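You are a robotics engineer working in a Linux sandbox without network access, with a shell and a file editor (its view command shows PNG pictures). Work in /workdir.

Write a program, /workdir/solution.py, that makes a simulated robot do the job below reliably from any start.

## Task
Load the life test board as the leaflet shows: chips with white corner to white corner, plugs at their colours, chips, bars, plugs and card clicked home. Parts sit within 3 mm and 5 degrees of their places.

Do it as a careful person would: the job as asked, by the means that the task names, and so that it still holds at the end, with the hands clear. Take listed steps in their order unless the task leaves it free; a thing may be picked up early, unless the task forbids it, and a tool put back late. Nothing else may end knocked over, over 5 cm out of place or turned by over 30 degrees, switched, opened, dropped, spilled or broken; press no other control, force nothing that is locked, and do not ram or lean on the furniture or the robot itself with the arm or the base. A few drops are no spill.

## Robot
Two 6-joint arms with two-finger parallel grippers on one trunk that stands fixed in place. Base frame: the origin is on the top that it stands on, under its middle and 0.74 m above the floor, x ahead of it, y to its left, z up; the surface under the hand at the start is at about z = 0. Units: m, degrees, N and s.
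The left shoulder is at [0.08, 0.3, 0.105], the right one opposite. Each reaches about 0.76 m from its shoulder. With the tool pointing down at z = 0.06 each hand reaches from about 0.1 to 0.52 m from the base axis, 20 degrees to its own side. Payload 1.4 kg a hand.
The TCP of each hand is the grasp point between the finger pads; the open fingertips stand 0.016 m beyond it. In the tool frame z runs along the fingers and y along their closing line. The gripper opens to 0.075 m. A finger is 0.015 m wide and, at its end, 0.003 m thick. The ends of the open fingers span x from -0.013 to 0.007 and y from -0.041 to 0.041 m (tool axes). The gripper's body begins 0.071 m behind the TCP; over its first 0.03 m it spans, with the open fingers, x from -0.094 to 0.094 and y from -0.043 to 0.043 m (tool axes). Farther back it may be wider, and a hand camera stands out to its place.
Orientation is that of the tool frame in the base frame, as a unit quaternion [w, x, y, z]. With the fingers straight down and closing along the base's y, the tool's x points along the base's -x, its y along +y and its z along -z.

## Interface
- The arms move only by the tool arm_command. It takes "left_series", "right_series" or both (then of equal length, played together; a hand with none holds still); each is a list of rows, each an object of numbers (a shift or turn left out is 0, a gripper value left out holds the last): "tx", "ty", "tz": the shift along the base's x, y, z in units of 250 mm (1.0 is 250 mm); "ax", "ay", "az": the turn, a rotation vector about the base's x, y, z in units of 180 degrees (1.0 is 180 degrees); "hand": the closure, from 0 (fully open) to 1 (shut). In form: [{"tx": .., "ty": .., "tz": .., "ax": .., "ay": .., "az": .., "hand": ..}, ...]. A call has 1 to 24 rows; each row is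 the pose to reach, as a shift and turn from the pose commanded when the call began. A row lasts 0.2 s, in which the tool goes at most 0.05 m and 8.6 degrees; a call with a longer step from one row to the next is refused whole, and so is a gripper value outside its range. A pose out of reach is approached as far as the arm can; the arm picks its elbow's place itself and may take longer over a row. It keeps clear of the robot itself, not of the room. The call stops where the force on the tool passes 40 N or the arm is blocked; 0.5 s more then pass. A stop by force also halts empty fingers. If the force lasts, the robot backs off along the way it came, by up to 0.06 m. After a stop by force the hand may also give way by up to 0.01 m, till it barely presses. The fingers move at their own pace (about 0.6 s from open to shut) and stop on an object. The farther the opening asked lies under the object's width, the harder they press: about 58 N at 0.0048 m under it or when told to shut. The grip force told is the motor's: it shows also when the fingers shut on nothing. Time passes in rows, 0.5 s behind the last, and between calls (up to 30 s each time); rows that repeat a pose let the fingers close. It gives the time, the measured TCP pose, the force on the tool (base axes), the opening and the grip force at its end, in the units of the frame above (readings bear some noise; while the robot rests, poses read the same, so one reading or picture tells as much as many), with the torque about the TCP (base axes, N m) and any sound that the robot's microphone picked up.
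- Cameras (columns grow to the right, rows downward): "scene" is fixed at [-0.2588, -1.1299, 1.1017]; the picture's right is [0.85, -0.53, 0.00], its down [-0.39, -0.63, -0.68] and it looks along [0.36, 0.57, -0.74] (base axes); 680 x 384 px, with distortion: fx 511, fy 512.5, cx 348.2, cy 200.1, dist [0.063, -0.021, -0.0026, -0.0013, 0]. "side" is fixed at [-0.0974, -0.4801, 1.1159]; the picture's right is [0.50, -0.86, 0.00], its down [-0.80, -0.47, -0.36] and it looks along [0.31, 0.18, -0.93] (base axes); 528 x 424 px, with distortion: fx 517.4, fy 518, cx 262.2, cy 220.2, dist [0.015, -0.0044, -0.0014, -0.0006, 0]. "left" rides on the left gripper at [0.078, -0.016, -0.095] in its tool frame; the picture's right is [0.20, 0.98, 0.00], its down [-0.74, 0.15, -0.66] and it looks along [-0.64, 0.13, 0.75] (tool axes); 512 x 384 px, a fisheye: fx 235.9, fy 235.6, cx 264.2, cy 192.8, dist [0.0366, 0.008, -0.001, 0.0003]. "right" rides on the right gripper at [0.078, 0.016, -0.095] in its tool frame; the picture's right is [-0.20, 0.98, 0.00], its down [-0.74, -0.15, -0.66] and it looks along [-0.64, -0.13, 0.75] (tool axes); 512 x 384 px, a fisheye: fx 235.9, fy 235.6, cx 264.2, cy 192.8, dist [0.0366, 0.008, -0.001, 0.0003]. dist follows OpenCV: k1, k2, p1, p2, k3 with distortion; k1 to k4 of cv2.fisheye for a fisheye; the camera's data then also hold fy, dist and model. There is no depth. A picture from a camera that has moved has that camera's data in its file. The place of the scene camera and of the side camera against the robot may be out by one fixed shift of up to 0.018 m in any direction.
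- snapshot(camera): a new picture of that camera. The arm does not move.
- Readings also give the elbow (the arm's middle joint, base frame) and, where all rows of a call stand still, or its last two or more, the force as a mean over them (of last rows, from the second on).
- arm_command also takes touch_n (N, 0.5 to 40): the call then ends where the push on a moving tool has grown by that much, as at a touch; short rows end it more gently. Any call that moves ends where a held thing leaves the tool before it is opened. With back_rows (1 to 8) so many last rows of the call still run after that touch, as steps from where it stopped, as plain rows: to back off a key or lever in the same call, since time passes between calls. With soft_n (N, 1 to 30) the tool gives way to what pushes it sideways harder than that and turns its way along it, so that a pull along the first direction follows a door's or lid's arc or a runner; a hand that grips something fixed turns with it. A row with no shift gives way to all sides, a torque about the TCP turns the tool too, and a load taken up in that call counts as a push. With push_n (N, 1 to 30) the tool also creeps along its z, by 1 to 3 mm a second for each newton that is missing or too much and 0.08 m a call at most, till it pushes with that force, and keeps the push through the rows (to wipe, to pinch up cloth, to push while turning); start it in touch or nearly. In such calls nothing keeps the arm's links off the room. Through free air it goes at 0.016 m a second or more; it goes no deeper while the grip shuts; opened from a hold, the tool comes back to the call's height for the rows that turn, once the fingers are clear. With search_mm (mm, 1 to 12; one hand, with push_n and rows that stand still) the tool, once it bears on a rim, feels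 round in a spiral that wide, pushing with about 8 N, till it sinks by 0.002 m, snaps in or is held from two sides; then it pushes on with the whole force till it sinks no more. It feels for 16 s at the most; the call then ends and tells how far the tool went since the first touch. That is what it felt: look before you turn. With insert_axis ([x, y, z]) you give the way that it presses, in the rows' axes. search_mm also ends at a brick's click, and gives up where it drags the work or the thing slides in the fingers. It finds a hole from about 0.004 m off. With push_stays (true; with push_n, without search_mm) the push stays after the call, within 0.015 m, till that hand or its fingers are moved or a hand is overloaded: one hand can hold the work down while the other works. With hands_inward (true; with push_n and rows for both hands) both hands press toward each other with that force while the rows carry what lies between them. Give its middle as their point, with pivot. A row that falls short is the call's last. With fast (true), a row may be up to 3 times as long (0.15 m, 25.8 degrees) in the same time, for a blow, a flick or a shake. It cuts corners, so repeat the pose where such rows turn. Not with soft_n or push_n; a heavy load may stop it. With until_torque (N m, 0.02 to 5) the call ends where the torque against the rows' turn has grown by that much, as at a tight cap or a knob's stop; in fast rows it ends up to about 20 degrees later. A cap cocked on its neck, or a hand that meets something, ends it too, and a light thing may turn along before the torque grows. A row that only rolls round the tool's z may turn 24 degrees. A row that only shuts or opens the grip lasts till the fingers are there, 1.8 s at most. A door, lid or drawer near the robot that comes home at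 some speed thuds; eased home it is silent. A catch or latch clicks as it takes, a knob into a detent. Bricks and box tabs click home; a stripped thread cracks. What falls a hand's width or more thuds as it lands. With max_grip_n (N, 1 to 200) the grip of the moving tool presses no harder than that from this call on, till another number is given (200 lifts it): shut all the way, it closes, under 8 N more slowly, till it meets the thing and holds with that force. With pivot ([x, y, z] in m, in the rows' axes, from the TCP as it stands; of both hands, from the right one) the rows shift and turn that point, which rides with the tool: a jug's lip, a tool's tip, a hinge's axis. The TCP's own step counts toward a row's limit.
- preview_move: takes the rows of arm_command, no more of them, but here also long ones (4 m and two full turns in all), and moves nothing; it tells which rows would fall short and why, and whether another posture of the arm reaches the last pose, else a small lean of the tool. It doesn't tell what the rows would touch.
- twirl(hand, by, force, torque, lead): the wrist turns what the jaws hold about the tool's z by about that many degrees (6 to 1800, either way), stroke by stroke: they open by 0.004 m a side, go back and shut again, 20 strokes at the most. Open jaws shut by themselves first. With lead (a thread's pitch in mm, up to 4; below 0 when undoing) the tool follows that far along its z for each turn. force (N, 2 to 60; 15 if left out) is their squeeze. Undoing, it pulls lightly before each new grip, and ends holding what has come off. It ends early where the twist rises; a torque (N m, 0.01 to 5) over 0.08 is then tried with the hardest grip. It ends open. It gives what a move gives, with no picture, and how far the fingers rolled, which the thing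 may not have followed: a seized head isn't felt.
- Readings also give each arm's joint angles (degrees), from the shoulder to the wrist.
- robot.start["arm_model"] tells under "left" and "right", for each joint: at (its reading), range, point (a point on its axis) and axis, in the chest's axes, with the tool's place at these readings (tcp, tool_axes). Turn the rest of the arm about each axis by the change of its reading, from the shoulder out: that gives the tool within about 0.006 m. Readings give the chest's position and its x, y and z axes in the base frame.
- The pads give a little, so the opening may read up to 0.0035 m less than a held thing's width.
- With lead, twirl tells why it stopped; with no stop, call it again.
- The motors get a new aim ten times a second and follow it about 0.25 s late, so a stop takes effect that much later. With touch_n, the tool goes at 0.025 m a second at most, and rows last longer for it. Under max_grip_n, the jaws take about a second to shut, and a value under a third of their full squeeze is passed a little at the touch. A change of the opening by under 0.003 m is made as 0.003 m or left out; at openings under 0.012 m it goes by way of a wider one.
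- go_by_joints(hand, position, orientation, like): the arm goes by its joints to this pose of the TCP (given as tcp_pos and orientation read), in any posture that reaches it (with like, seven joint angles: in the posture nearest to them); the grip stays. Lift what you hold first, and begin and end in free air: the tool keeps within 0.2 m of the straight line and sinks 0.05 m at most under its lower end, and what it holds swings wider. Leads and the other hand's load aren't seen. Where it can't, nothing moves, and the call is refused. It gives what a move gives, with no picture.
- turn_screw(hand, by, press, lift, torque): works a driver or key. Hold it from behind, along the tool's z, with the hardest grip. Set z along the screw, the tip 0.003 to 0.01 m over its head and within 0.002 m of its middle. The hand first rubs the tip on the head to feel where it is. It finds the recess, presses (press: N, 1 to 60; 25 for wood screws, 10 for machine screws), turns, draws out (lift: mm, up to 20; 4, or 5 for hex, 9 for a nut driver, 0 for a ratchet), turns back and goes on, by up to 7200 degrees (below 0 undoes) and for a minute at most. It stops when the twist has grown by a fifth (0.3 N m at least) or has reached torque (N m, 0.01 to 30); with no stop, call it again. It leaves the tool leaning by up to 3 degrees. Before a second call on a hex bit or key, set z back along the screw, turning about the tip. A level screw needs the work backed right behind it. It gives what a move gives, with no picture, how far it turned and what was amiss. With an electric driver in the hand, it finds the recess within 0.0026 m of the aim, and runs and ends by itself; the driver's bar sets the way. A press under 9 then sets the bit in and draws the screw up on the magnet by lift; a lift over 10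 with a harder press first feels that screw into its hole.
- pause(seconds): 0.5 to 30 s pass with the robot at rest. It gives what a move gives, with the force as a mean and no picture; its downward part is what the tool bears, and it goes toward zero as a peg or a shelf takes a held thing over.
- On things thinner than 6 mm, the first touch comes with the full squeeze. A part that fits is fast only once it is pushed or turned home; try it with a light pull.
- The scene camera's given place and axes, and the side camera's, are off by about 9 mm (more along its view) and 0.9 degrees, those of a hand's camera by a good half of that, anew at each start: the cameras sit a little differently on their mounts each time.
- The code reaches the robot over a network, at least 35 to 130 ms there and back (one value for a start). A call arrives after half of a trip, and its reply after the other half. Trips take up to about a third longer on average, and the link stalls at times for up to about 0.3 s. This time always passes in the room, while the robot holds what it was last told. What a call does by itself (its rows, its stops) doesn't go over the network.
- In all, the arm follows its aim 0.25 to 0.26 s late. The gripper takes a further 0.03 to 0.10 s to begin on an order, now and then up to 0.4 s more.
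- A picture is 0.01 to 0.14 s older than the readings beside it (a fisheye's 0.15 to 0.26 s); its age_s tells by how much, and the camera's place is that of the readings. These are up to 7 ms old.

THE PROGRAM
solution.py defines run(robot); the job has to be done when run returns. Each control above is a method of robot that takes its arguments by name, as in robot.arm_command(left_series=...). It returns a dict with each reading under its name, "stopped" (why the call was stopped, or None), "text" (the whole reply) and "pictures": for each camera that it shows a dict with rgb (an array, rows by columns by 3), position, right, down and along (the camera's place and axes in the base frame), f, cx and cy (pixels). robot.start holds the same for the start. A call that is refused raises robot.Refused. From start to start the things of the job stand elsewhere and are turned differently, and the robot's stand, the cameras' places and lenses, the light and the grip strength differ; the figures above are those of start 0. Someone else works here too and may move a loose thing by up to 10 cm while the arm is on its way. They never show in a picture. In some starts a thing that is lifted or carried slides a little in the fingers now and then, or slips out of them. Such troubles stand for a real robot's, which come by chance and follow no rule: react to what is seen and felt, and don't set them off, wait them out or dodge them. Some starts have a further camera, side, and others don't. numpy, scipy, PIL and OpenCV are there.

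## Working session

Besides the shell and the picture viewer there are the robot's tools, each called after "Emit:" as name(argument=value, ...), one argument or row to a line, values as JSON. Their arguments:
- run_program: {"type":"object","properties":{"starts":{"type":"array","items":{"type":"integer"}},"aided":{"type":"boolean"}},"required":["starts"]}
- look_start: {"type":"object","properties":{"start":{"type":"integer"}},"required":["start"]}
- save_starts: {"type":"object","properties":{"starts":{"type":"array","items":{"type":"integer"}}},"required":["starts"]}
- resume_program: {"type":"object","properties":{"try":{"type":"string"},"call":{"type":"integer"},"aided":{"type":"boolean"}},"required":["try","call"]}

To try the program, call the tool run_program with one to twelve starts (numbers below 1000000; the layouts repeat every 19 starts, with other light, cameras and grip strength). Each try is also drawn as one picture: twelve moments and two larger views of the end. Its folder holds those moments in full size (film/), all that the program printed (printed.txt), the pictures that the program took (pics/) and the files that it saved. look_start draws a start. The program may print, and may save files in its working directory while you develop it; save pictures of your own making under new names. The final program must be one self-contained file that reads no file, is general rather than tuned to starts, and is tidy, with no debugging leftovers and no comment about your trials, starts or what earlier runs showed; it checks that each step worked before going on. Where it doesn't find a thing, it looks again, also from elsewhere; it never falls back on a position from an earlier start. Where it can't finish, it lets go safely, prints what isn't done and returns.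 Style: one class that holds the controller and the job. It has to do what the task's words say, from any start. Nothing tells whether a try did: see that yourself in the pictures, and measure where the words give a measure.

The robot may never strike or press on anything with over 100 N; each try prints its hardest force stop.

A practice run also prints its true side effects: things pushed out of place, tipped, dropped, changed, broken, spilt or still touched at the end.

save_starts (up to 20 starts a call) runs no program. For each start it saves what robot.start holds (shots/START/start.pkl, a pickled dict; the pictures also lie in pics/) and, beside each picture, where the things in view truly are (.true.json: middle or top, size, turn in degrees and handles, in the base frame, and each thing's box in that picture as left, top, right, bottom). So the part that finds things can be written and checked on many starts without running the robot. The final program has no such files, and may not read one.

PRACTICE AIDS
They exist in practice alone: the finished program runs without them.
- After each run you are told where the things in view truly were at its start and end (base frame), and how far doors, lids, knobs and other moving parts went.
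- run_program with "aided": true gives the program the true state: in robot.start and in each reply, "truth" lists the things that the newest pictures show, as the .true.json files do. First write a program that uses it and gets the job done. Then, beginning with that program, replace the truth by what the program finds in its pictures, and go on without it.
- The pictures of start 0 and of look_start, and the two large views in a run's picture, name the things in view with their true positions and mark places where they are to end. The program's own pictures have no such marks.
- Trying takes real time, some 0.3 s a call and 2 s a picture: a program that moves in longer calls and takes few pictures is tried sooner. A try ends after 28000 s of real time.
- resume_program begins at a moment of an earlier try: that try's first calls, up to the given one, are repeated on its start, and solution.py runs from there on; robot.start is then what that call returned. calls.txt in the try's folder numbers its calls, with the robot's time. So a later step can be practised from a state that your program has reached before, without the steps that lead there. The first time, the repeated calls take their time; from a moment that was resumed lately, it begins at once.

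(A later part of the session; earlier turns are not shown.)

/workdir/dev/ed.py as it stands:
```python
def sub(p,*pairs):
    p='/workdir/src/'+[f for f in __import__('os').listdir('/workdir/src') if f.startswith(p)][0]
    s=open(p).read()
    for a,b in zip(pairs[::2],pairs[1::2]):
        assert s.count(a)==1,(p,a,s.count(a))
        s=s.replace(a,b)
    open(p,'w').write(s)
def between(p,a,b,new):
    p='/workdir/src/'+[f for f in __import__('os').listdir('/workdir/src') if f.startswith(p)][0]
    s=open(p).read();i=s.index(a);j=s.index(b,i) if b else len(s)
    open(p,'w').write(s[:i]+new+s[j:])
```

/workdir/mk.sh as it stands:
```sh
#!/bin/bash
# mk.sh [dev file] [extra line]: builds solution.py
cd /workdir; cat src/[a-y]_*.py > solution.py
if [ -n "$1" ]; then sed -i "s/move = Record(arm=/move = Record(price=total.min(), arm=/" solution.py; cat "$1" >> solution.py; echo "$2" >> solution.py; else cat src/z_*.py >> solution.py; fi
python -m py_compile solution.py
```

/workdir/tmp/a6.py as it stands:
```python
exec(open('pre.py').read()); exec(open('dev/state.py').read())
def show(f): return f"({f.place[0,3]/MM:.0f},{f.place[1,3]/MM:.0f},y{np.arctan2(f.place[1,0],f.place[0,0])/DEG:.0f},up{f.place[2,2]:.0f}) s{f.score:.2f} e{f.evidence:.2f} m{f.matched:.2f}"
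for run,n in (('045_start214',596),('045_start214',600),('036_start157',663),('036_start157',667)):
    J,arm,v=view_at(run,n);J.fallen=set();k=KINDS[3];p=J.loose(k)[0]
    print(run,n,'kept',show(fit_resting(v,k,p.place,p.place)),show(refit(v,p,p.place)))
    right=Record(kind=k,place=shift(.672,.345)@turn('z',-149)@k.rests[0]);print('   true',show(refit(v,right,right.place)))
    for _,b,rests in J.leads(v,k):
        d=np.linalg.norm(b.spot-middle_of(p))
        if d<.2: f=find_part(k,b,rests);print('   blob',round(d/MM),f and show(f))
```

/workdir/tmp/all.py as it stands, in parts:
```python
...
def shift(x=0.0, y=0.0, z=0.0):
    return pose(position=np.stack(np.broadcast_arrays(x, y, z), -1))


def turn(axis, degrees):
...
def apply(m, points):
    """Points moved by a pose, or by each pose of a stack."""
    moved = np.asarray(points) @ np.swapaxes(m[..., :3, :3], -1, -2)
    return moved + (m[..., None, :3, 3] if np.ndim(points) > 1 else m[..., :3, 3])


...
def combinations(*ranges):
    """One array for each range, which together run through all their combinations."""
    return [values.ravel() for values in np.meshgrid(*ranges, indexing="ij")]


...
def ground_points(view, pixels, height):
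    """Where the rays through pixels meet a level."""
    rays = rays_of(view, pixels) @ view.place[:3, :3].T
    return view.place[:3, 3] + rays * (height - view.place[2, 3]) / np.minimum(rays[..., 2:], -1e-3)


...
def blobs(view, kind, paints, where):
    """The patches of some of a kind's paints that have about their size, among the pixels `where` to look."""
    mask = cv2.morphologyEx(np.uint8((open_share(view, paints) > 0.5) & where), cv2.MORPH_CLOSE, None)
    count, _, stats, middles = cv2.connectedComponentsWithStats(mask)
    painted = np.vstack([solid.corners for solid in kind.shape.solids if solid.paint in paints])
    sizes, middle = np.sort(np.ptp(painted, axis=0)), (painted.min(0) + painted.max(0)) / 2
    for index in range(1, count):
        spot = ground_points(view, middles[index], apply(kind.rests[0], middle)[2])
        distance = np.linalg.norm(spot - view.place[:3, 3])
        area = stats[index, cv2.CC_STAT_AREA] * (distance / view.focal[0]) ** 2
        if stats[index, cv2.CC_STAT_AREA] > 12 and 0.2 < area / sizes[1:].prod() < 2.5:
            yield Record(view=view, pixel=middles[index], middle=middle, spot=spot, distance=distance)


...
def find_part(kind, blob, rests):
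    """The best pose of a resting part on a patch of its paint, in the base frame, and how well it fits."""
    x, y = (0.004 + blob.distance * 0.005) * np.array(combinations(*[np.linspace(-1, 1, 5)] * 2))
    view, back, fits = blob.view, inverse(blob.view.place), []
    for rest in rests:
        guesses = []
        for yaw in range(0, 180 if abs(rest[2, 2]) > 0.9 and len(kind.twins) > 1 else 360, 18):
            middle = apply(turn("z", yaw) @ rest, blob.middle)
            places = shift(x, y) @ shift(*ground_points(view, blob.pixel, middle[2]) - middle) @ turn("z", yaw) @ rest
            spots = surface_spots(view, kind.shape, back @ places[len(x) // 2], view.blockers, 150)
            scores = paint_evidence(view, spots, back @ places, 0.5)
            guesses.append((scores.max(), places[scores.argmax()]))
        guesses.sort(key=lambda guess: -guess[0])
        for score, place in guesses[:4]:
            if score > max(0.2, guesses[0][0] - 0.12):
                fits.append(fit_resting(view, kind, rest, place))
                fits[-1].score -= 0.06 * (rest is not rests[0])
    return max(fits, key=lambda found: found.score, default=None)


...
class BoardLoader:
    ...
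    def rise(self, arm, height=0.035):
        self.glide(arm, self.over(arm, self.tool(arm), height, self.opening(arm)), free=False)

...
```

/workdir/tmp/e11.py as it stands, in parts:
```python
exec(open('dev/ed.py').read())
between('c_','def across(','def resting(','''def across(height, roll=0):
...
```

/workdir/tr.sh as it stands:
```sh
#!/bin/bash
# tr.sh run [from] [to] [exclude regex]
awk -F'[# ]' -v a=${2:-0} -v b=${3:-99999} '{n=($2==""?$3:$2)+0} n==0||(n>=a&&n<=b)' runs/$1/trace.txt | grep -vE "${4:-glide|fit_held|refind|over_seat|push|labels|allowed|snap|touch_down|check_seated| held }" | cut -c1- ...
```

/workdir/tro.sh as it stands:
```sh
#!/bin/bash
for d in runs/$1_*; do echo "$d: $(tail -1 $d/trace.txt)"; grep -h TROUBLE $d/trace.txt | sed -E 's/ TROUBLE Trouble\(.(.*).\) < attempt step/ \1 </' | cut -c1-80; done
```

```bash
cd /workdir && cat tmp/z9.py; cat truth.py; grep -n NAME dev/off.py | head -2; cp -r src tmp/src_prev; cat > tmp/e1.py <<'EOF'
exec(open('dev/ed.py').read())
sub('e_','''    x, y = (0.004 + blob.distance * 0.005) * np.array(combinations(*[np.linspace(-1, 1, 5)] * 2))
''','''    x, y, rise = combinations(*[(0.004 + blob.distance * 0.005) * np.linspace(-1, 1, 5)] * 2, (0, 0.5, 1))
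''','''    """The best pose of a resting part on a patch of its paint, in the base frame, and how well it fits."""
''','''    """The best fit of a resting part on a patch, which may show all of its paint or only the top."""
''','''        guesses = []
''','''        guesses, top = [], apply(rest, blob.corners)[:, 2].max()
''','''            places = shift(x, y) @ shift(*ground_points(view, blob.pixel, middle[2]) - middle) @ turn("z", yaw) @ rest
''','''            feet = ground_points(view, blob.pixel, middle[2] + rise[:, None] * (top - middle[2])) - middle
            places = shift(feet[:, 0] + x, feet[:, 1] + y) @ turn("z", yaw) @ rest
''','middle=middle, spot=spot,','corners=painted, middle=middle, spot=spot,')
EOF
python tmp/e1.py; python tmp/a6.py | grep blob
```

```text
"""z9.py run:n:kind... replays take_stock of the survey that ends at call n"""
exec(open('pre.py').read()); exec(open('dev/state.py').read())
NM={'chip':'ceramic chip','white plug':'white load plug','red plug':'red load plug','yellow plug':'yellow load plug'}
for a in sys.argv[1:]:
    run,n,ki=a.split(':');n=int(n);k=KINDS[int(ki)];C=_C.get(run) or calls(run);_C.clear();_C[run]=C;J=load_state(run,n);J.fallen={k.name}
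    V=[view_at(run,i,J)[2] for i in range(n-70,n+1) if C[i][0]=='snapshot' and C[i][1]['camera'] in SHOULDERS]
    J.parts=J.others(k);t=time.time();J.take_stock(V,k)
    T={(*np.round(np.array(t['centre'])*1000).astype(int).tolist(),t['tilt']) for c in C[n-70:n+1] if isinstance(c[2],dict) for t in c[2].get('truth') or [] if t['name']==NM.get(k.name,k.name)}
    print(a,np.bincount([int(l[0]) for v in V for l in J.leads(v,k)]),round(time.time()-t),[((middle_of(p)/MM).round().astype(int).tolist(),round(np.arccos(p.place[2,2])/DEG),round(p.score,2)) for p in J.loose(k)],[t for t in T if t[3] or t[2]<25])
import json,glob,sys
def truth(s):
    T={}
    for f in glob.glob(f'shots/{s}/pics/*.true.json'):
        for t in json.load(open(f))['things']:
            T[(t['name'],tuple(t['centre']))]=t
    return [T[k] for k in sorted(T)]
if __name__=='__main__':
  for s in range(19):
    print('---',s)
    T=truth(s)
    last=None;line=''
    for t in T:
        n=t['name'].replace(' load plug','').replace('ceramic ','').replace('board ','')
        if n!=last: line+=' | '+n+':'
        last=n
        c=t['centre']
        line+=f" ({c[0]*1000:.0f},{c[1]*1000:.0f},y{t['yaw']:.0f}"+(f",t{t['tilt']}" if t['tilt'] else '')+")"
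    print(line)
  names={}
  for s in range(19):
    for t in truth(s): names.setdefault(t['name'],set()).add((tuple(t['size']),tuple(t['foot_top_z']),tuple(k for k in t if k not in('name','centre','size','yaw','tilt','foot_top_z','box'))))
  for n in names: print(n,names[n])
24:NAME={'heat sink':'heat sink','ceramic chip':'chip','clamp bar':'clamp bar','pattern card':'pattern card','red load plug':'red plug','yellow load plug':'yellow plug','white load plug':'white plug'}
35:    T=[t for t in truth(n%19) if NAME.get(t['name'])==f.kind.name]
   blob 164 None
   blob 15 (671,347,y-149,up0) s0.72 e0.69 m0.75
   blob 132 (796,307,y-83,up0) s0.32 e0.12 m0.52
   blob 34 (670,346,y-149,up0) s0.72 e0.61 m0.84
   blob 152 None
   blob 12 (670,343,y-149,up0) s0.69 e0.66 m0.73
   blob 112 None
   blob 34 (673,360,y-62,up0) s0.68 e0.55 m0.81
   blob 186 None
   blob 167 (569,317,y80,up1) s0.15 e0.17 m0.25
```

```bash
cd /workdir && ./mk.sh && python tmp/lint.py && ./mk.sh dev/trace.py && wc -l solution.py && mkdir -p bak/src_o && cp src/* bak/src_o/ 2>/dev/null; ls src
```

```text
unused ['run', '__init__']
fields {'weight'}
fit_held ['self']
1904 120 [112, 0, 0]
1968 solution.py
a_geom.py
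b_solid.py
c_models.py
d_vision.py
e_search.py
f_arm.py
g_map.py
m_control.py
n_see.py
o_plan.py
p_job.py
z_run.py
```

Emit:
run_program(
  starts=[233,234,239,243,241,229],
)

```text
start 233: the program ran to its end; ended at 1056 s after 828 calls; force stops 0; side effects: none; picture: runs/046_start233/film.png
truly, at the start (base frame, m): heat sink middle [0.049, 0.087, 0.013], turned -150.0 degrees; heat sink middle [0.077, -0.143, 0.013], turned -113.0 degrees; heat sink middle [0.453, 0.211, 0.013], turned 146.0 degrees; ceramic chip middle [0.185, -0.082, 0.017], turned 33.0 degrees; clamp bar middle [0.54, 0.508, 0.006], turned 32.0 degrees; red load plug middle [0.67, 0.279, 0.007], turned -143.0 degrees; ceramic chip middle [0.248, -0.041, 0.017], turned 33.0 degrees; clamp bar middle [0.549, 0.584, 0.006], turned 38.0 degrees; yellow load plug middle [0.581, 0.323, 0.007], turned 118.0 degrees; ceramic chip middle [0.311, 0.0, 0.017], turned 33.0 degrees; clamp bar middle [0.633, 0.58, 0.006], turned 56.0 degrees; white load plug middle [0.664, 0.356, 0.007], turned -149.0 degrees; pattern card middle [0.494, 0.444, 0.032], turned 67.0 degrees; card block middle [0.493, 0.443, 0.007], turned 67.0 degrees; plug carrier middle [0.605, 0.435, 0.005], turned 45.0 degrees; chip stand middle [0.248, -0.041, 0.006], turned 33.0 degrees
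truly, at the end (base frame, m): heat sink middle [0.407, 0.344, 0.045], turned -135.0 degrees; heat sink middle [0.293, 0.231, 0.045], turned 45.0 degrees; heat sink middle [0.35, 0.287, 0.045], turned -135.0 degrees; ceramic chip middle [0.293, 0.231, 0.028], turned 45.0 degrees; clamp bar middle [0.406, 0.344, 0.064], turned 45.0 degrees; red load plug middle [0.34, 0.183, 0.032], turned -135.0 degrees; ceramic chip middle [0.406, 0.344, 0.028], turned 45.0 degrees; clamp bar middle [0.349, 0.287, 0.064], turned -135.0 degrees; yellow load plug middle [0.397, 0.24, 0.032], turned 45.0 degrees; ceramic chip middle [0.349, 0.287, 0.028], turned 45.0 degrees; clamp bar middle [0.293, 0.231, 0.064], turned 45.0 degrees; white load plug middle [0.454, 0.296, 0.032], turned -136.0 degrees; pattern card middle [0.444, 0.382, 0.046], turned 44.0 degrees; card block middle [0.492, 0.443, 0.007], turned 67.0 degrees; board leaflet middle [0.221, 0.589, 0.133], turned 24.0 degrees; plug carrier middle [0.605, 0.435, 0.005], turned 45.0 degrees

start 234: the program ran to its end; ended at 1118 s after 805 calls; force stops 0; side effects: none; picture: runs/046_start234/film.png
truly, at the start (base frame, m): heat sink middle [0.368, 0.386, 0.013], turned -139.0 degrees; heat sink middle [0.314, 0.227, 0.013], turned -84.0 degrees; heat sink middle [0.378, -0.048, 0.013], turned -69.0 degrees; ceramic chip middle [0.177, 0.187, 0.017], turned -118.0 degrees; clamp bar middle [0.39, -0.215, 0.006], turned -99.0 degrees; red load plug middle [0.249, -0.404, 0.007], turned -116.0 degrees; ceramic chip middle [0.141, 0.121, 0.017], turned -118.0 degrees; clamp bar middle [0.412, -0.296, 0.006], turned -36.0 degrees; yellow load plug middle [0.137, -0.11, 0.007], turned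 -95.0 degrees; ceramic chip middle [0.106, 0.055, 0.017], turned -118.0 degrees; clamp bar middle [0.228, -0.5, 0.006], turned 97.0 degrees; white load plug middle [0.085, -0.171, 0.007], turned 29.0 degrees; pattern card middle [0.311, -0.28, 0.032], turned -72.0 degrees; card block middle [0.31, -0.279, 0.007], turned -72.0 degrees; plug carrier middle [0.18, -0.335, 0.005], turned -90.0 degrees; board leaflet middle [0.559, 0.037, 0.133], turned -89.0 degrees
truly, at the end (base frame, m): heat sink middle [0.255, -0.049, 0.045], turned -90.0 degrees; heat sink middle [0.255, 0.03, 0.045], turned -90.0 degrees; heat sink middle [0.256, -0.13, 0.045], turned -90.0 degrees; ceramic chip middle [0.256, -0.05, 0.028], turned -90.0 degrees; clamp bar middle [0.256, -0.13, 0.064], turned -90.0 degrees; red load plug middle [0.189, 0.03, 0.032], turned 91.0 degrees; ceramic chip middle [0.256, 0.03, 0.028], turned -90.0 degrees; clamp bar middle [0.256, 0.03, 0.064], turned -90.0 degrees; yellow load plug middle [0.189, -0.05, 0.032], turned 91.0 degrees; ceramic chip middle [0.256, -0.13, 0.028], turned -90.0 degrees; clamp bar middle [0.256, -0.05, 0.064], turned 90.0 degrees; white load plug middle [0.189, -0.13, 0.032], turned 90.0 degrees; pattern card middle [0.256, -0.184, 0.046], turned 90.0 degrees

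start 239: the program ran to its end; ended at 1116 s after 843 calls; force stops 0; side effects: none; picture: runs/046_start239/film.png
truly, at the start (base frame, m): heat sink middle [0.264, 0.476, 0.013], turned -95.0 degrees; heat sink middle [0.321, 0.673, 0.013], turned -119.0 degrees; heat sink middle [0.35, 0.358, 0.013], turned 3.0 degrees; ceramic chip middle [0.107, 0.595, 0.017], turned -80.0 degrees; clamp bar middle [0.214, -0.087, 0.006], turned -85.0 degrees; red load plug middle [0.013, -0.16, 0.007], turned -78.0 degrees; ceramic chip middle [0.12, 0.521, 0.017], turned -80.0 degrees; clamp bar middle [0.3, -0.166, 0.006], turned -99.0 degrees; yellow load plug middle [0.05, 0.138, 0.007], turned -96.0 degrees; ceramic chip middle [0.132, 0.447, 0.017], turned -80.0 degrees; clamp bar middle [0.248, -0.265, 0.006], turned -47.0 degrees; white load plug middle [0.057, -0.088, 0.007], turned 32.0 degrees; pattern card middle [0.255, 0.003, 0.032], turned -72.0 degrees; board leaflet middle [0.525, 0.198, 0.133], turned -80.0 degrees; card block middle [0.255, 0.005, 0.007], turned -72.0 degrees; plug carrier middle [0.13, -0.085, 0.005], turned -90.0 degrees
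truly, at the end (base frame, m): heat sink middle [0.206, 0.2, 0.045], turned -90.0 degrees; heat sink middle [0.205, 0.28, 0.045], turned 90.0 degrees; heat sink middle [0.205, 0.12, 0.045], turned 90.0 degrees; ceramic chip middle [0.206, 0.28, 0.028], turned -90.0 degrees; clamp bar middle [0.206, 0.2, 0.064], turned -90.0 degrees; red load plug middle [0.139, 0.28, 0.032], turned -91.0 degrees; ceramic chip middle [0.206, 0.12, 0.028], turned -90.0 degrees; clamp bar middle [0.206, 0.28, 0.064], turned 90.0 degrees; yellow load plug middle [0.139, 0.2, 0.032], turned -90.0 degrees; ceramic chip middle [0.206, 0.2, 0.028], turned -90.0 degrees; clamp bar middle [0.206, 0.12, 0.064], turned 90.0 degrees; white load plug middle [0.14, 0.12, 0.033], turned 90.0 degrees; pattern card middle [0.206, 0.066, 0.046], turned -90.0 degrees; chip stand middle [0.12, 0.521, 0.006], turned -80.0 degrees

start 243: the program ran to its end; ended at 1310 s after 955 calls; force stops 0; side effects: none; picture: runs/046_start243/film.png
truly, at the start (base frame, m): heat sink middle [0.38, 0.646, 0.013], turned -157.0 degrees; heat sink middle [0.324, 0.468, 0.013], turned -94.0 degrees; heat sink middle [0.008, 0.546, 0.013], turned 78.0 degrees; ceramic chip middle [0.152, 0.624, 0.017], turned -90.0 degrees; clamp bar middle [0.264, -0.074, 0.006], turned -96.0 degrees; red load plug middle [-0.014, -0.119, 0.007], turned 155.0 degrees; ceramic chip middle [0.152, 0.549, 0.017], turned -90.0 degrees; clamp bar middle [0.26, -0.144, 0.006], turned -62.0 degrees; yellow load plug middle [0.108, 0.004, 0.007], turned -91.0 degrees; ceramic chip middle [0.152, 0.474, 0.017], turned -90.0 degrees; clamp bar middle [0.28, -0.237, 0.006], turned -15.0 degrees; white load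 plug middle [0.176, 0.025, 0.007], turned 95.0 degrees; pattern card middle [0.292, -0.024, 0.032], turned -91.0 degrees; board leaflet middle [0.509, 0.078, 0.133], turned -77.0 degrees; card block middle [0.292, -0.023, 0.007], turned -91.0 degrees; chip stand middle [0.152, 0.549, 0.006], turned -90.0 degrees
truly, at the end (base frame, m): heat sink middle [0.206, 0.12, 0.045], turned -91.0 degrees; heat sink middle [0.206, 0.28, 0.045], turned -90.0 degrees; heat sink middle [0.207, 0.201, 0.045], turned -90.0 degrees; ceramic chip middle [0.206, 0.12, 0.028], turned -90.0 degrees; clamp bar middle [0.206, 0.2, 0.064], turned -90.0 degrees; red load plug middle [0.139, 0.28, 0.032], turned -91.0 degrees; clamp bar middle [0.206, 0.28, 0.064], turned -90.0 degrees; yellow load plug middle [0.14, 0.2, 0.032], turned -90.0 degrees; clamp bar middle [0.206, 0.12, 0.064], turned 90.0 degrees; white load plug middle [0.139, 0.12, 0.032], turned -90.0 degrees; pattern card middle [0.206, 0.066, 0.046], turned -89.0 degrees; chip stand middle [0.152, 0.549, 0.006], turned -90.0 degrees

start 241: the program ran to its end; ended at 934 s after 761 calls; force stops 0; side effects: none; picture: runs/046_start241/film.png
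truly, at the start (base frame, m): heat sink middle [0.304, 0.174, 0.013], turned -12.0 degrees; heat sink middle [0.338, 0.027, 0.013], turned -93.0 degrees; heat sink middle [0.355, -0.115, 0.013], turned -163.0 degrees; ceramic chip middle [0.117, 0.173, 0.017], turned -94.0 degrees; clamp bar middle [0.445, -0.366, 0.006], turned 160.0 degrees; red load plug middle [0.177, -0.529, 0.018], turned -51.0 degrees; ceramic chip middle [0.113, 0.098, 0.017], turned -94.0 degrees; clamp bar middle [0.394, -0.462, 0.006], turned 178.0 degrees; yellow load plug middle [0.203, -0.385, 0.007], turned 100.0 degrees; ceramic chip middle [0.108, 0.023, 0.017], turned -94.0 degrees; clamp bar middle [0.348, -0.56, 0.006], turned 80.0 degrees; white load plug middle [0.143, -0.486, 0.018], turned -51.0 degrees; pattern card middle [0.28, -0.396, 0.032], turned -108.0 degrees; card block middle [0.28, -0.394, 0.007], turned -108.0 degrees; plug carrier middle [0.143, -0.486, 0.005], turned -51.0 degrees; chip stand middle [0.113, 0.098, 0.006], turned -94.0 degrees
truly, at the end (base frame, m): heat sink middle [0.256, -0.121, 0.045], turned 90.0 degrees; heat sink middle [0.257, -0.281, 0.045], turned -90.0 degrees; heat sink middle [0.256, -0.2, 0.045], turned 90.0 degrees; ceramic chip middle [0.256, -0.12, 0.028], turned -90.0 degrees; clamp bar middle [0.256, -0.28, 0.064], turned -90.0 degrees; red load plug middle [0.19, -0.12, 0.032], turned 90.0 degrees; ceramic chip middle [0.256, -0.28, 0.028], turned -90.0 degrees; clamp bar middle [0.256, -0.2, 0.064], turned -90.0 degrees; yellow load plug middle [0.189, -0.2, 0.032], turned -90.0 degrees; ceramic chip middle [0.256, -0.2, 0.028], turned -90.0 degrees; clamp bar middle [0.256, -0.12, 0.064], turned 90.0 degrees;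 white load plug middle [0.189, -0.28, 0.033], turned -90.0 degrees; pattern card middle [0.256, -0.334, 0.046], turned -90.0 degrees; plug carrier middle [0.141, -0.484, 0.005], turned -51.0 degrees

start 229: the program ran to its end; ended at 926 s after 749 calls; force stops 0; side effects: none; picture: runs/046_start229/film.png
truly, at the start (base frame, m): heat sink middle [0.275, -0.083, 0.013], turned 1.0 degrees; heat sink middle [0.298, 0.098, 0.013], turned -61.0 degrees; heat sink middle [0.366, -0.128, 0.013], turned -168.0 degrees; ceramic chip middle [0.163, -0.05, 0.017], turned -104.0 degrees; clamp bar middle [0.258, -0.575, 0.006], turned -104.0 degrees; red load plug middle [-0.038, -0.602, 0.007], turned -11.0 degrees; ceramic chip middle [0.145, -0.123, 0.017], turned -104.0 degrees; clamp bar middle [0.318, -0.685, 0.006], turned -66.0 degrees; yellow load plug middle [0.092, -0.486, 0.007], turned -14.0 degrees; ceramic chip middle [0.127, -0.196, 0.017], turned -104.0 degrees; clamp bar middle [0.167, -0.79, 0.006], turned -85.0 degrees; white load plug middle [-0.003, -0.546, 0.007], turned -97.0 degrees; pattern card middle [0.361, -0.571, 0.032], turned -123.0 degrees; board leaflet middle [0.571, -0.291, 0.133], turned -95.0 degrees; card block middle [0.362, -0.569, 0.007], turned -123.0 degrees; chip stand middle [0.145, -0.123, 0.006], turned -104.0 degrees
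truly, at the end (base frame, m): heat sink middle [0.255, -0.43, 0.045], turned -90.0 degrees; heat sink middle [0.255, -0.35, 0.045], turned -90.0 degrees; heat sink middle [0.255, -0.27, 0.045], turned 90.0 degrees; ceramic chip middle [0.256, -0.27, 0.028], turned -90.0 degrees; clamp bar middle [0.256, -0.35, 0.064], turned -90.0 degrees; red load plug middle [0.189, -0.27, 0.032], turned 90.0 degrees; ceramic chip middle [0.256, -0.43, 0.028], turned -90.0 degrees; clamp bar middle [0.256, -0.27, 0.064], turned 90.0 degrees; yellow load plug middle [0.189, -0.35, 0.032], turned 90.0 degrees; ceramic chip middle [0.256, -0.35, 0.028], turned -90.0 degrees; clamp bar middle [0.256, -0.43, 0.064], turned 90.0 degrees; white load plug middle [0.19, -0.43, 0.032], turned 90.0 degrees; pattern card middle [0.256, -0.484, 0.046], turned -90.0 degrees; plug carrier middle [0.18, -0.635, 0.005], turned -90.0 degrees
```

```bash
cd /workdir && ./tro.sh 046 | cut -c1-220 | head -80; for d in runs/046_*; do echo $d; tail -3 $d/printed.txt | cut -c1-200; done
```

```text
runs/046_start229: END cpu 161 MB 635 missing [0, 0, 0, 0, 0, 0, 0]
#192 the part needs another grip < pick
#352 the part isn't where it was < pick refind
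runs/046_start233: END cpu 177 MB 686 missing [0, 0, 0, 0, 0, 0, 0]
#336 the part needs another grip < pick
#470 the part needs another grip < pick
#691 the part needs another grip < pick
runs/046_start234: END cpu 162 MB 373 missing [0, 0, 0, 0, 0, 0, 0]
#488 a pose is out of reach < pick lower glide send
#492 a pose is out of reach < pick go_to travel send
runs/046_start239: END cpu 185 MB 433 missing [0, 0, 0, 0, 0, 0, 0]
#269 the part needs another grip < pick
#486 the part has moved < pick
runs/046_start241: END cpu 119 MB 353 missing [0, 0, 0, 0, 0, 0, 0]
#262 the part isn't where it was < pick refind
runs/046_start243: END cpu 244 MB 469 missing [0, 0, 0, 0, 0, 0, 0]
#288 the move was stopped < pick rise glide send
runs/046_start229
runs/046_start233
runs/046_start234
runs/046_start239
runs/046_start241
runs/046_start243
```

View /workdir/runs/046_start243/film.png

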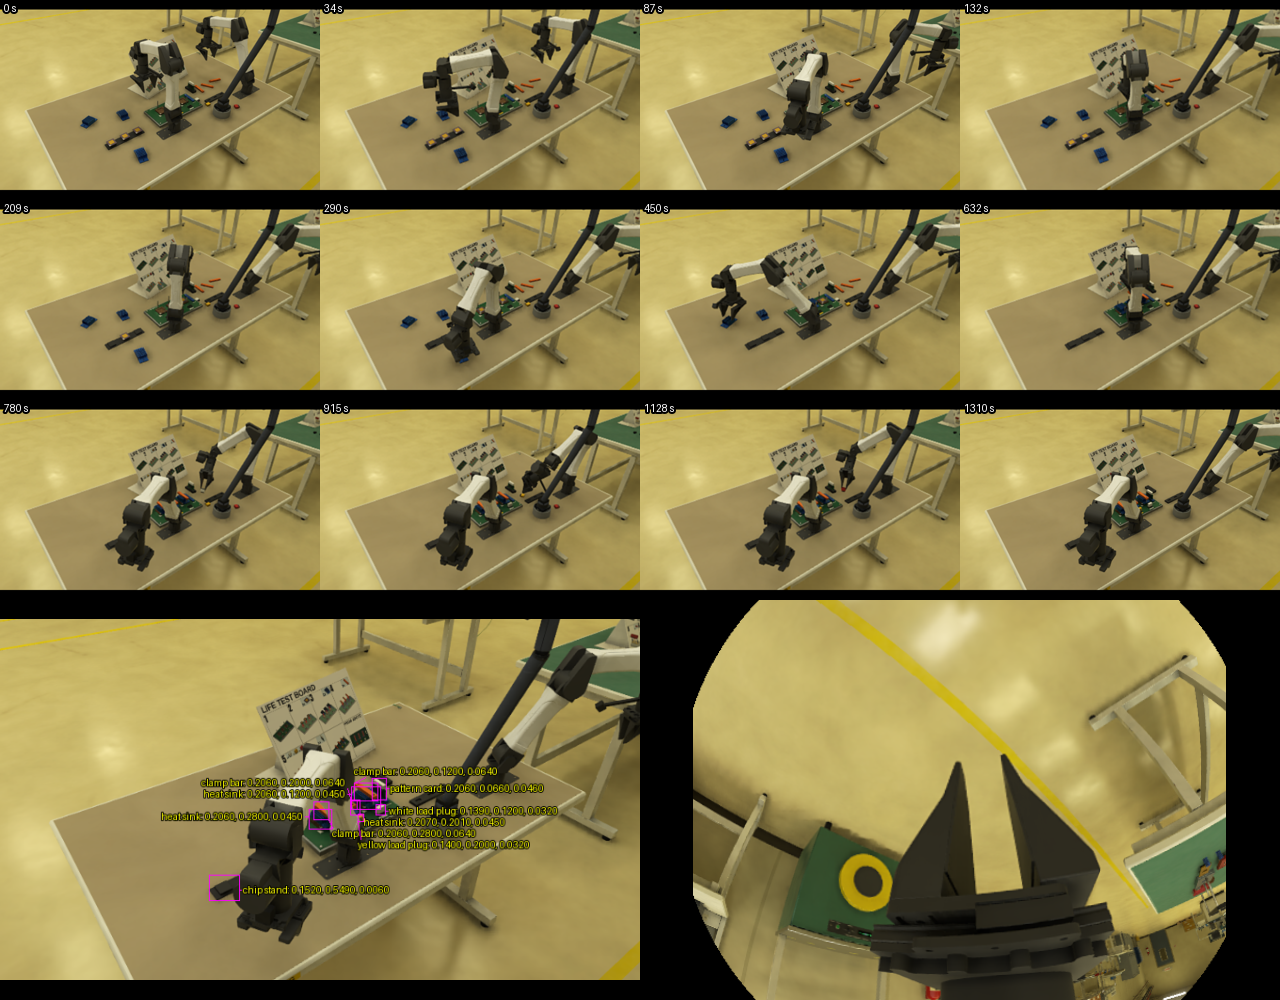

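```bash
cd /workdir && W=170 ./tr.sh 046_start243 280 320 "zzzz" | head -70; echo ------; W=170 ./tr.sh 046_start234 478 515 "zzzz" | head -70
```

```text
 labels [0. 0. 14.9 0. 12.71 0. 4.64 0. 0.] terms [0.31 0.46 -0.01 -1.01 0.72 -3.39 0.41 -0. 0.5 -0.12 -3.32 1.83 -1.95 0.06 -1.07] [0.18 0.29 -0.11 -0.04 0.76 -0.32 0.65
#280 t324 glide free off [-0.5 -0.7 -1.5] rot [0. -0.1 -0.1] F [0.2, 0.1, 0.4]
#282 t325 refind moved 0.5 (323,469,0,y87) dz0.0 0.93
#283 t326 glide free off [-1.1 -0.1 0.1] rot [0.1 0.3 -0.1] F [0.0, 0.0, 0.9]
#284 t327 glide free off [-0.7 -1.1 -0.4] rot [0.2 0.2 0.] F [-1.4, -0.1, -0.2]
#285 t328 glide touch off [-0.1 0.6 0.6] rot [-0.1 0.1 -0.1] F [-1.5, -0.7, -0.1]
 #287 arm_command {'stopped': 'stopped in row 5 (left hand): the held thing left the tool; the commanded pose is now the measured one', 'stopped in row 5 (left hand)': 't
#288 TROUBLE Trouble('the move was stopped') < attempt step pick rise glide send
#289 t333 glide touch off [1.5 1.6 -0.1] rot [-0.1 -0.1 -0.1] F [1.8, 0.1, -0.9]
 labels [0. 0. 14.9 0. 12.71 0. 4.64 0. 0.] terms [0.35 0.61 0.31 -1.36 0.86 -3.25 0.33 -0.02 0.92 -0.19 -3.47 2.15 -0.65 0.16 -1.38] [0.1 0.15 -0.3 0.06 0.61 -0.27 0.59 
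END cpu 244 MB 469 missing [0, 0, 0, 0, 0, 0, 0]
------
 labels [0. 0. 23.07 0. 22.37 0. 18.74 0. 0.] terms [-0.53 0.28 0.15 0.11 -2.21 0.01 0.53 -0. 0.48 -0.13 0.73 -4.22 -4.71 -0.04 -1.37] [-0.11 0.28 -0.1 -2.07 -1. -1.6 0.5
#478 t604 glide touch off [0.8 -0.1 -0.3] rot [-0.2 -0.1 0.1] F [-1.2, -0.9, -1.1]
#478 t604 plan white plug (79,-160,7,y30) price 33.8 left skew11 open40 w28 tilt 0>0 to (381,131,7,y-120) spot
#485 t631 refind moved 2.8 (78,-163,7,y30) dz0.1 0.86
 #486 arm_command {'left hand out of reach, approached as far as the arm can': "row 1 (row 1: the arm would meet the robot's body; short by 0.005 m and 1.0 degrees)"}
#488 TROUBLE Trouble('a pose is out of reach') < attempt step pick lower glide send
#489 t635 glide touch off [0.1 -0. 2.9] rot [0.5 0.3 -0.] F [0.6, 0.0, -1.0]
#489 t635 plan white plug (78,-163,7,y29) price 45.0 left skew0 open38 w28 tilt 14>14 to (348,280,7,y-90) spot
 #490 arm_command {'left hand out of reach, approached as far as the arm can': "row 5 (row 5: the arm would meet the robot's body; short by 0.007 m and 0.0 degrees)"}
#492 TROUBLE Trouble('a pose is out of reach') < attempt step pick go_to travel send
#493 t646 glide touch off [0.6 -0.2 0.2] rot [0.4 0.1 0.] F [-1.2, 1.3, -0.9]
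#493 t646 plan white plug (78,-163,7,y29) price 48.5 left skew0 open38 w28 tilt 7>7 to (311,271,7,y-120) spot
#493 t646 plan_shove white plug ('left', 17, array([-42., 35.]))
#497 t661 refind moved 1.0 (78,-162,8,y30) dz0.8 0.85
#498 t663 glide free off [-0.2 0.9 1.] rot [-0.4 0. -0.5] F [0.7, -1.6, 1.1]
#499 t664 glide free off [-1.3 0.3 0.7] rot [0.1 0.1 0.1] F [-0.3, -0.5, 1.2]
#500 t665 glide free off [-0.3 -0.1 0.6] rot [-0. 0. -0.2] F [0.6, 0.8, 1.3]
#501 t668 glide touch off [0.3 -3.5 3.7] rot [1.2 -0. -0.2] F [0.6, -3.4, 0.6]
#502 t670 glide touch off [-0.2 -1. 2.8] rot [0.3 0.1 0.3] F [-0.5, -0.4, -1.4]
#504 t671 plan white plug (58,-131,7,y23) price 20.6 left skew0 open46 w28 tilt 7>7 to (304,366,7,y-30) spot
#508 t680 refind moved 1.8 (59,-130,7,y23) dz-0.3 0.85
#509 t688 glide free off [-1.7 -0.6 1.1] rot [0.2 -0.1 0.3] F [-0.7, 2.0, -0.2]
#510 t689 glide free off [-1.1 -0.5 0.8] rot [0.3 -0.1 0.2] F [0.1, 1.3, 0.9]
#512 t690 refind moved 0.9 (59,-131,7,y23) dz0.2 0.82
#513 t692 glide free off [-1.1 0.7 -0.2] rot [-0. -0.1 0.1] F [-0.1, -1.2, 1.1]
#514 t693 glide free off [-0.9 0. 0.7] rot [0.1 0.1 0.1] F [-0.3, 0.1, 1.0]
#515 t694 glide touch off [-0.2 -0.1 -0.1] rot [0. -0.1 0.] F [0.1, -1.0, 3.7]
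END cpu 162 MB 373 missing [0, 0, 0, 0, 0, 0, 0]
```

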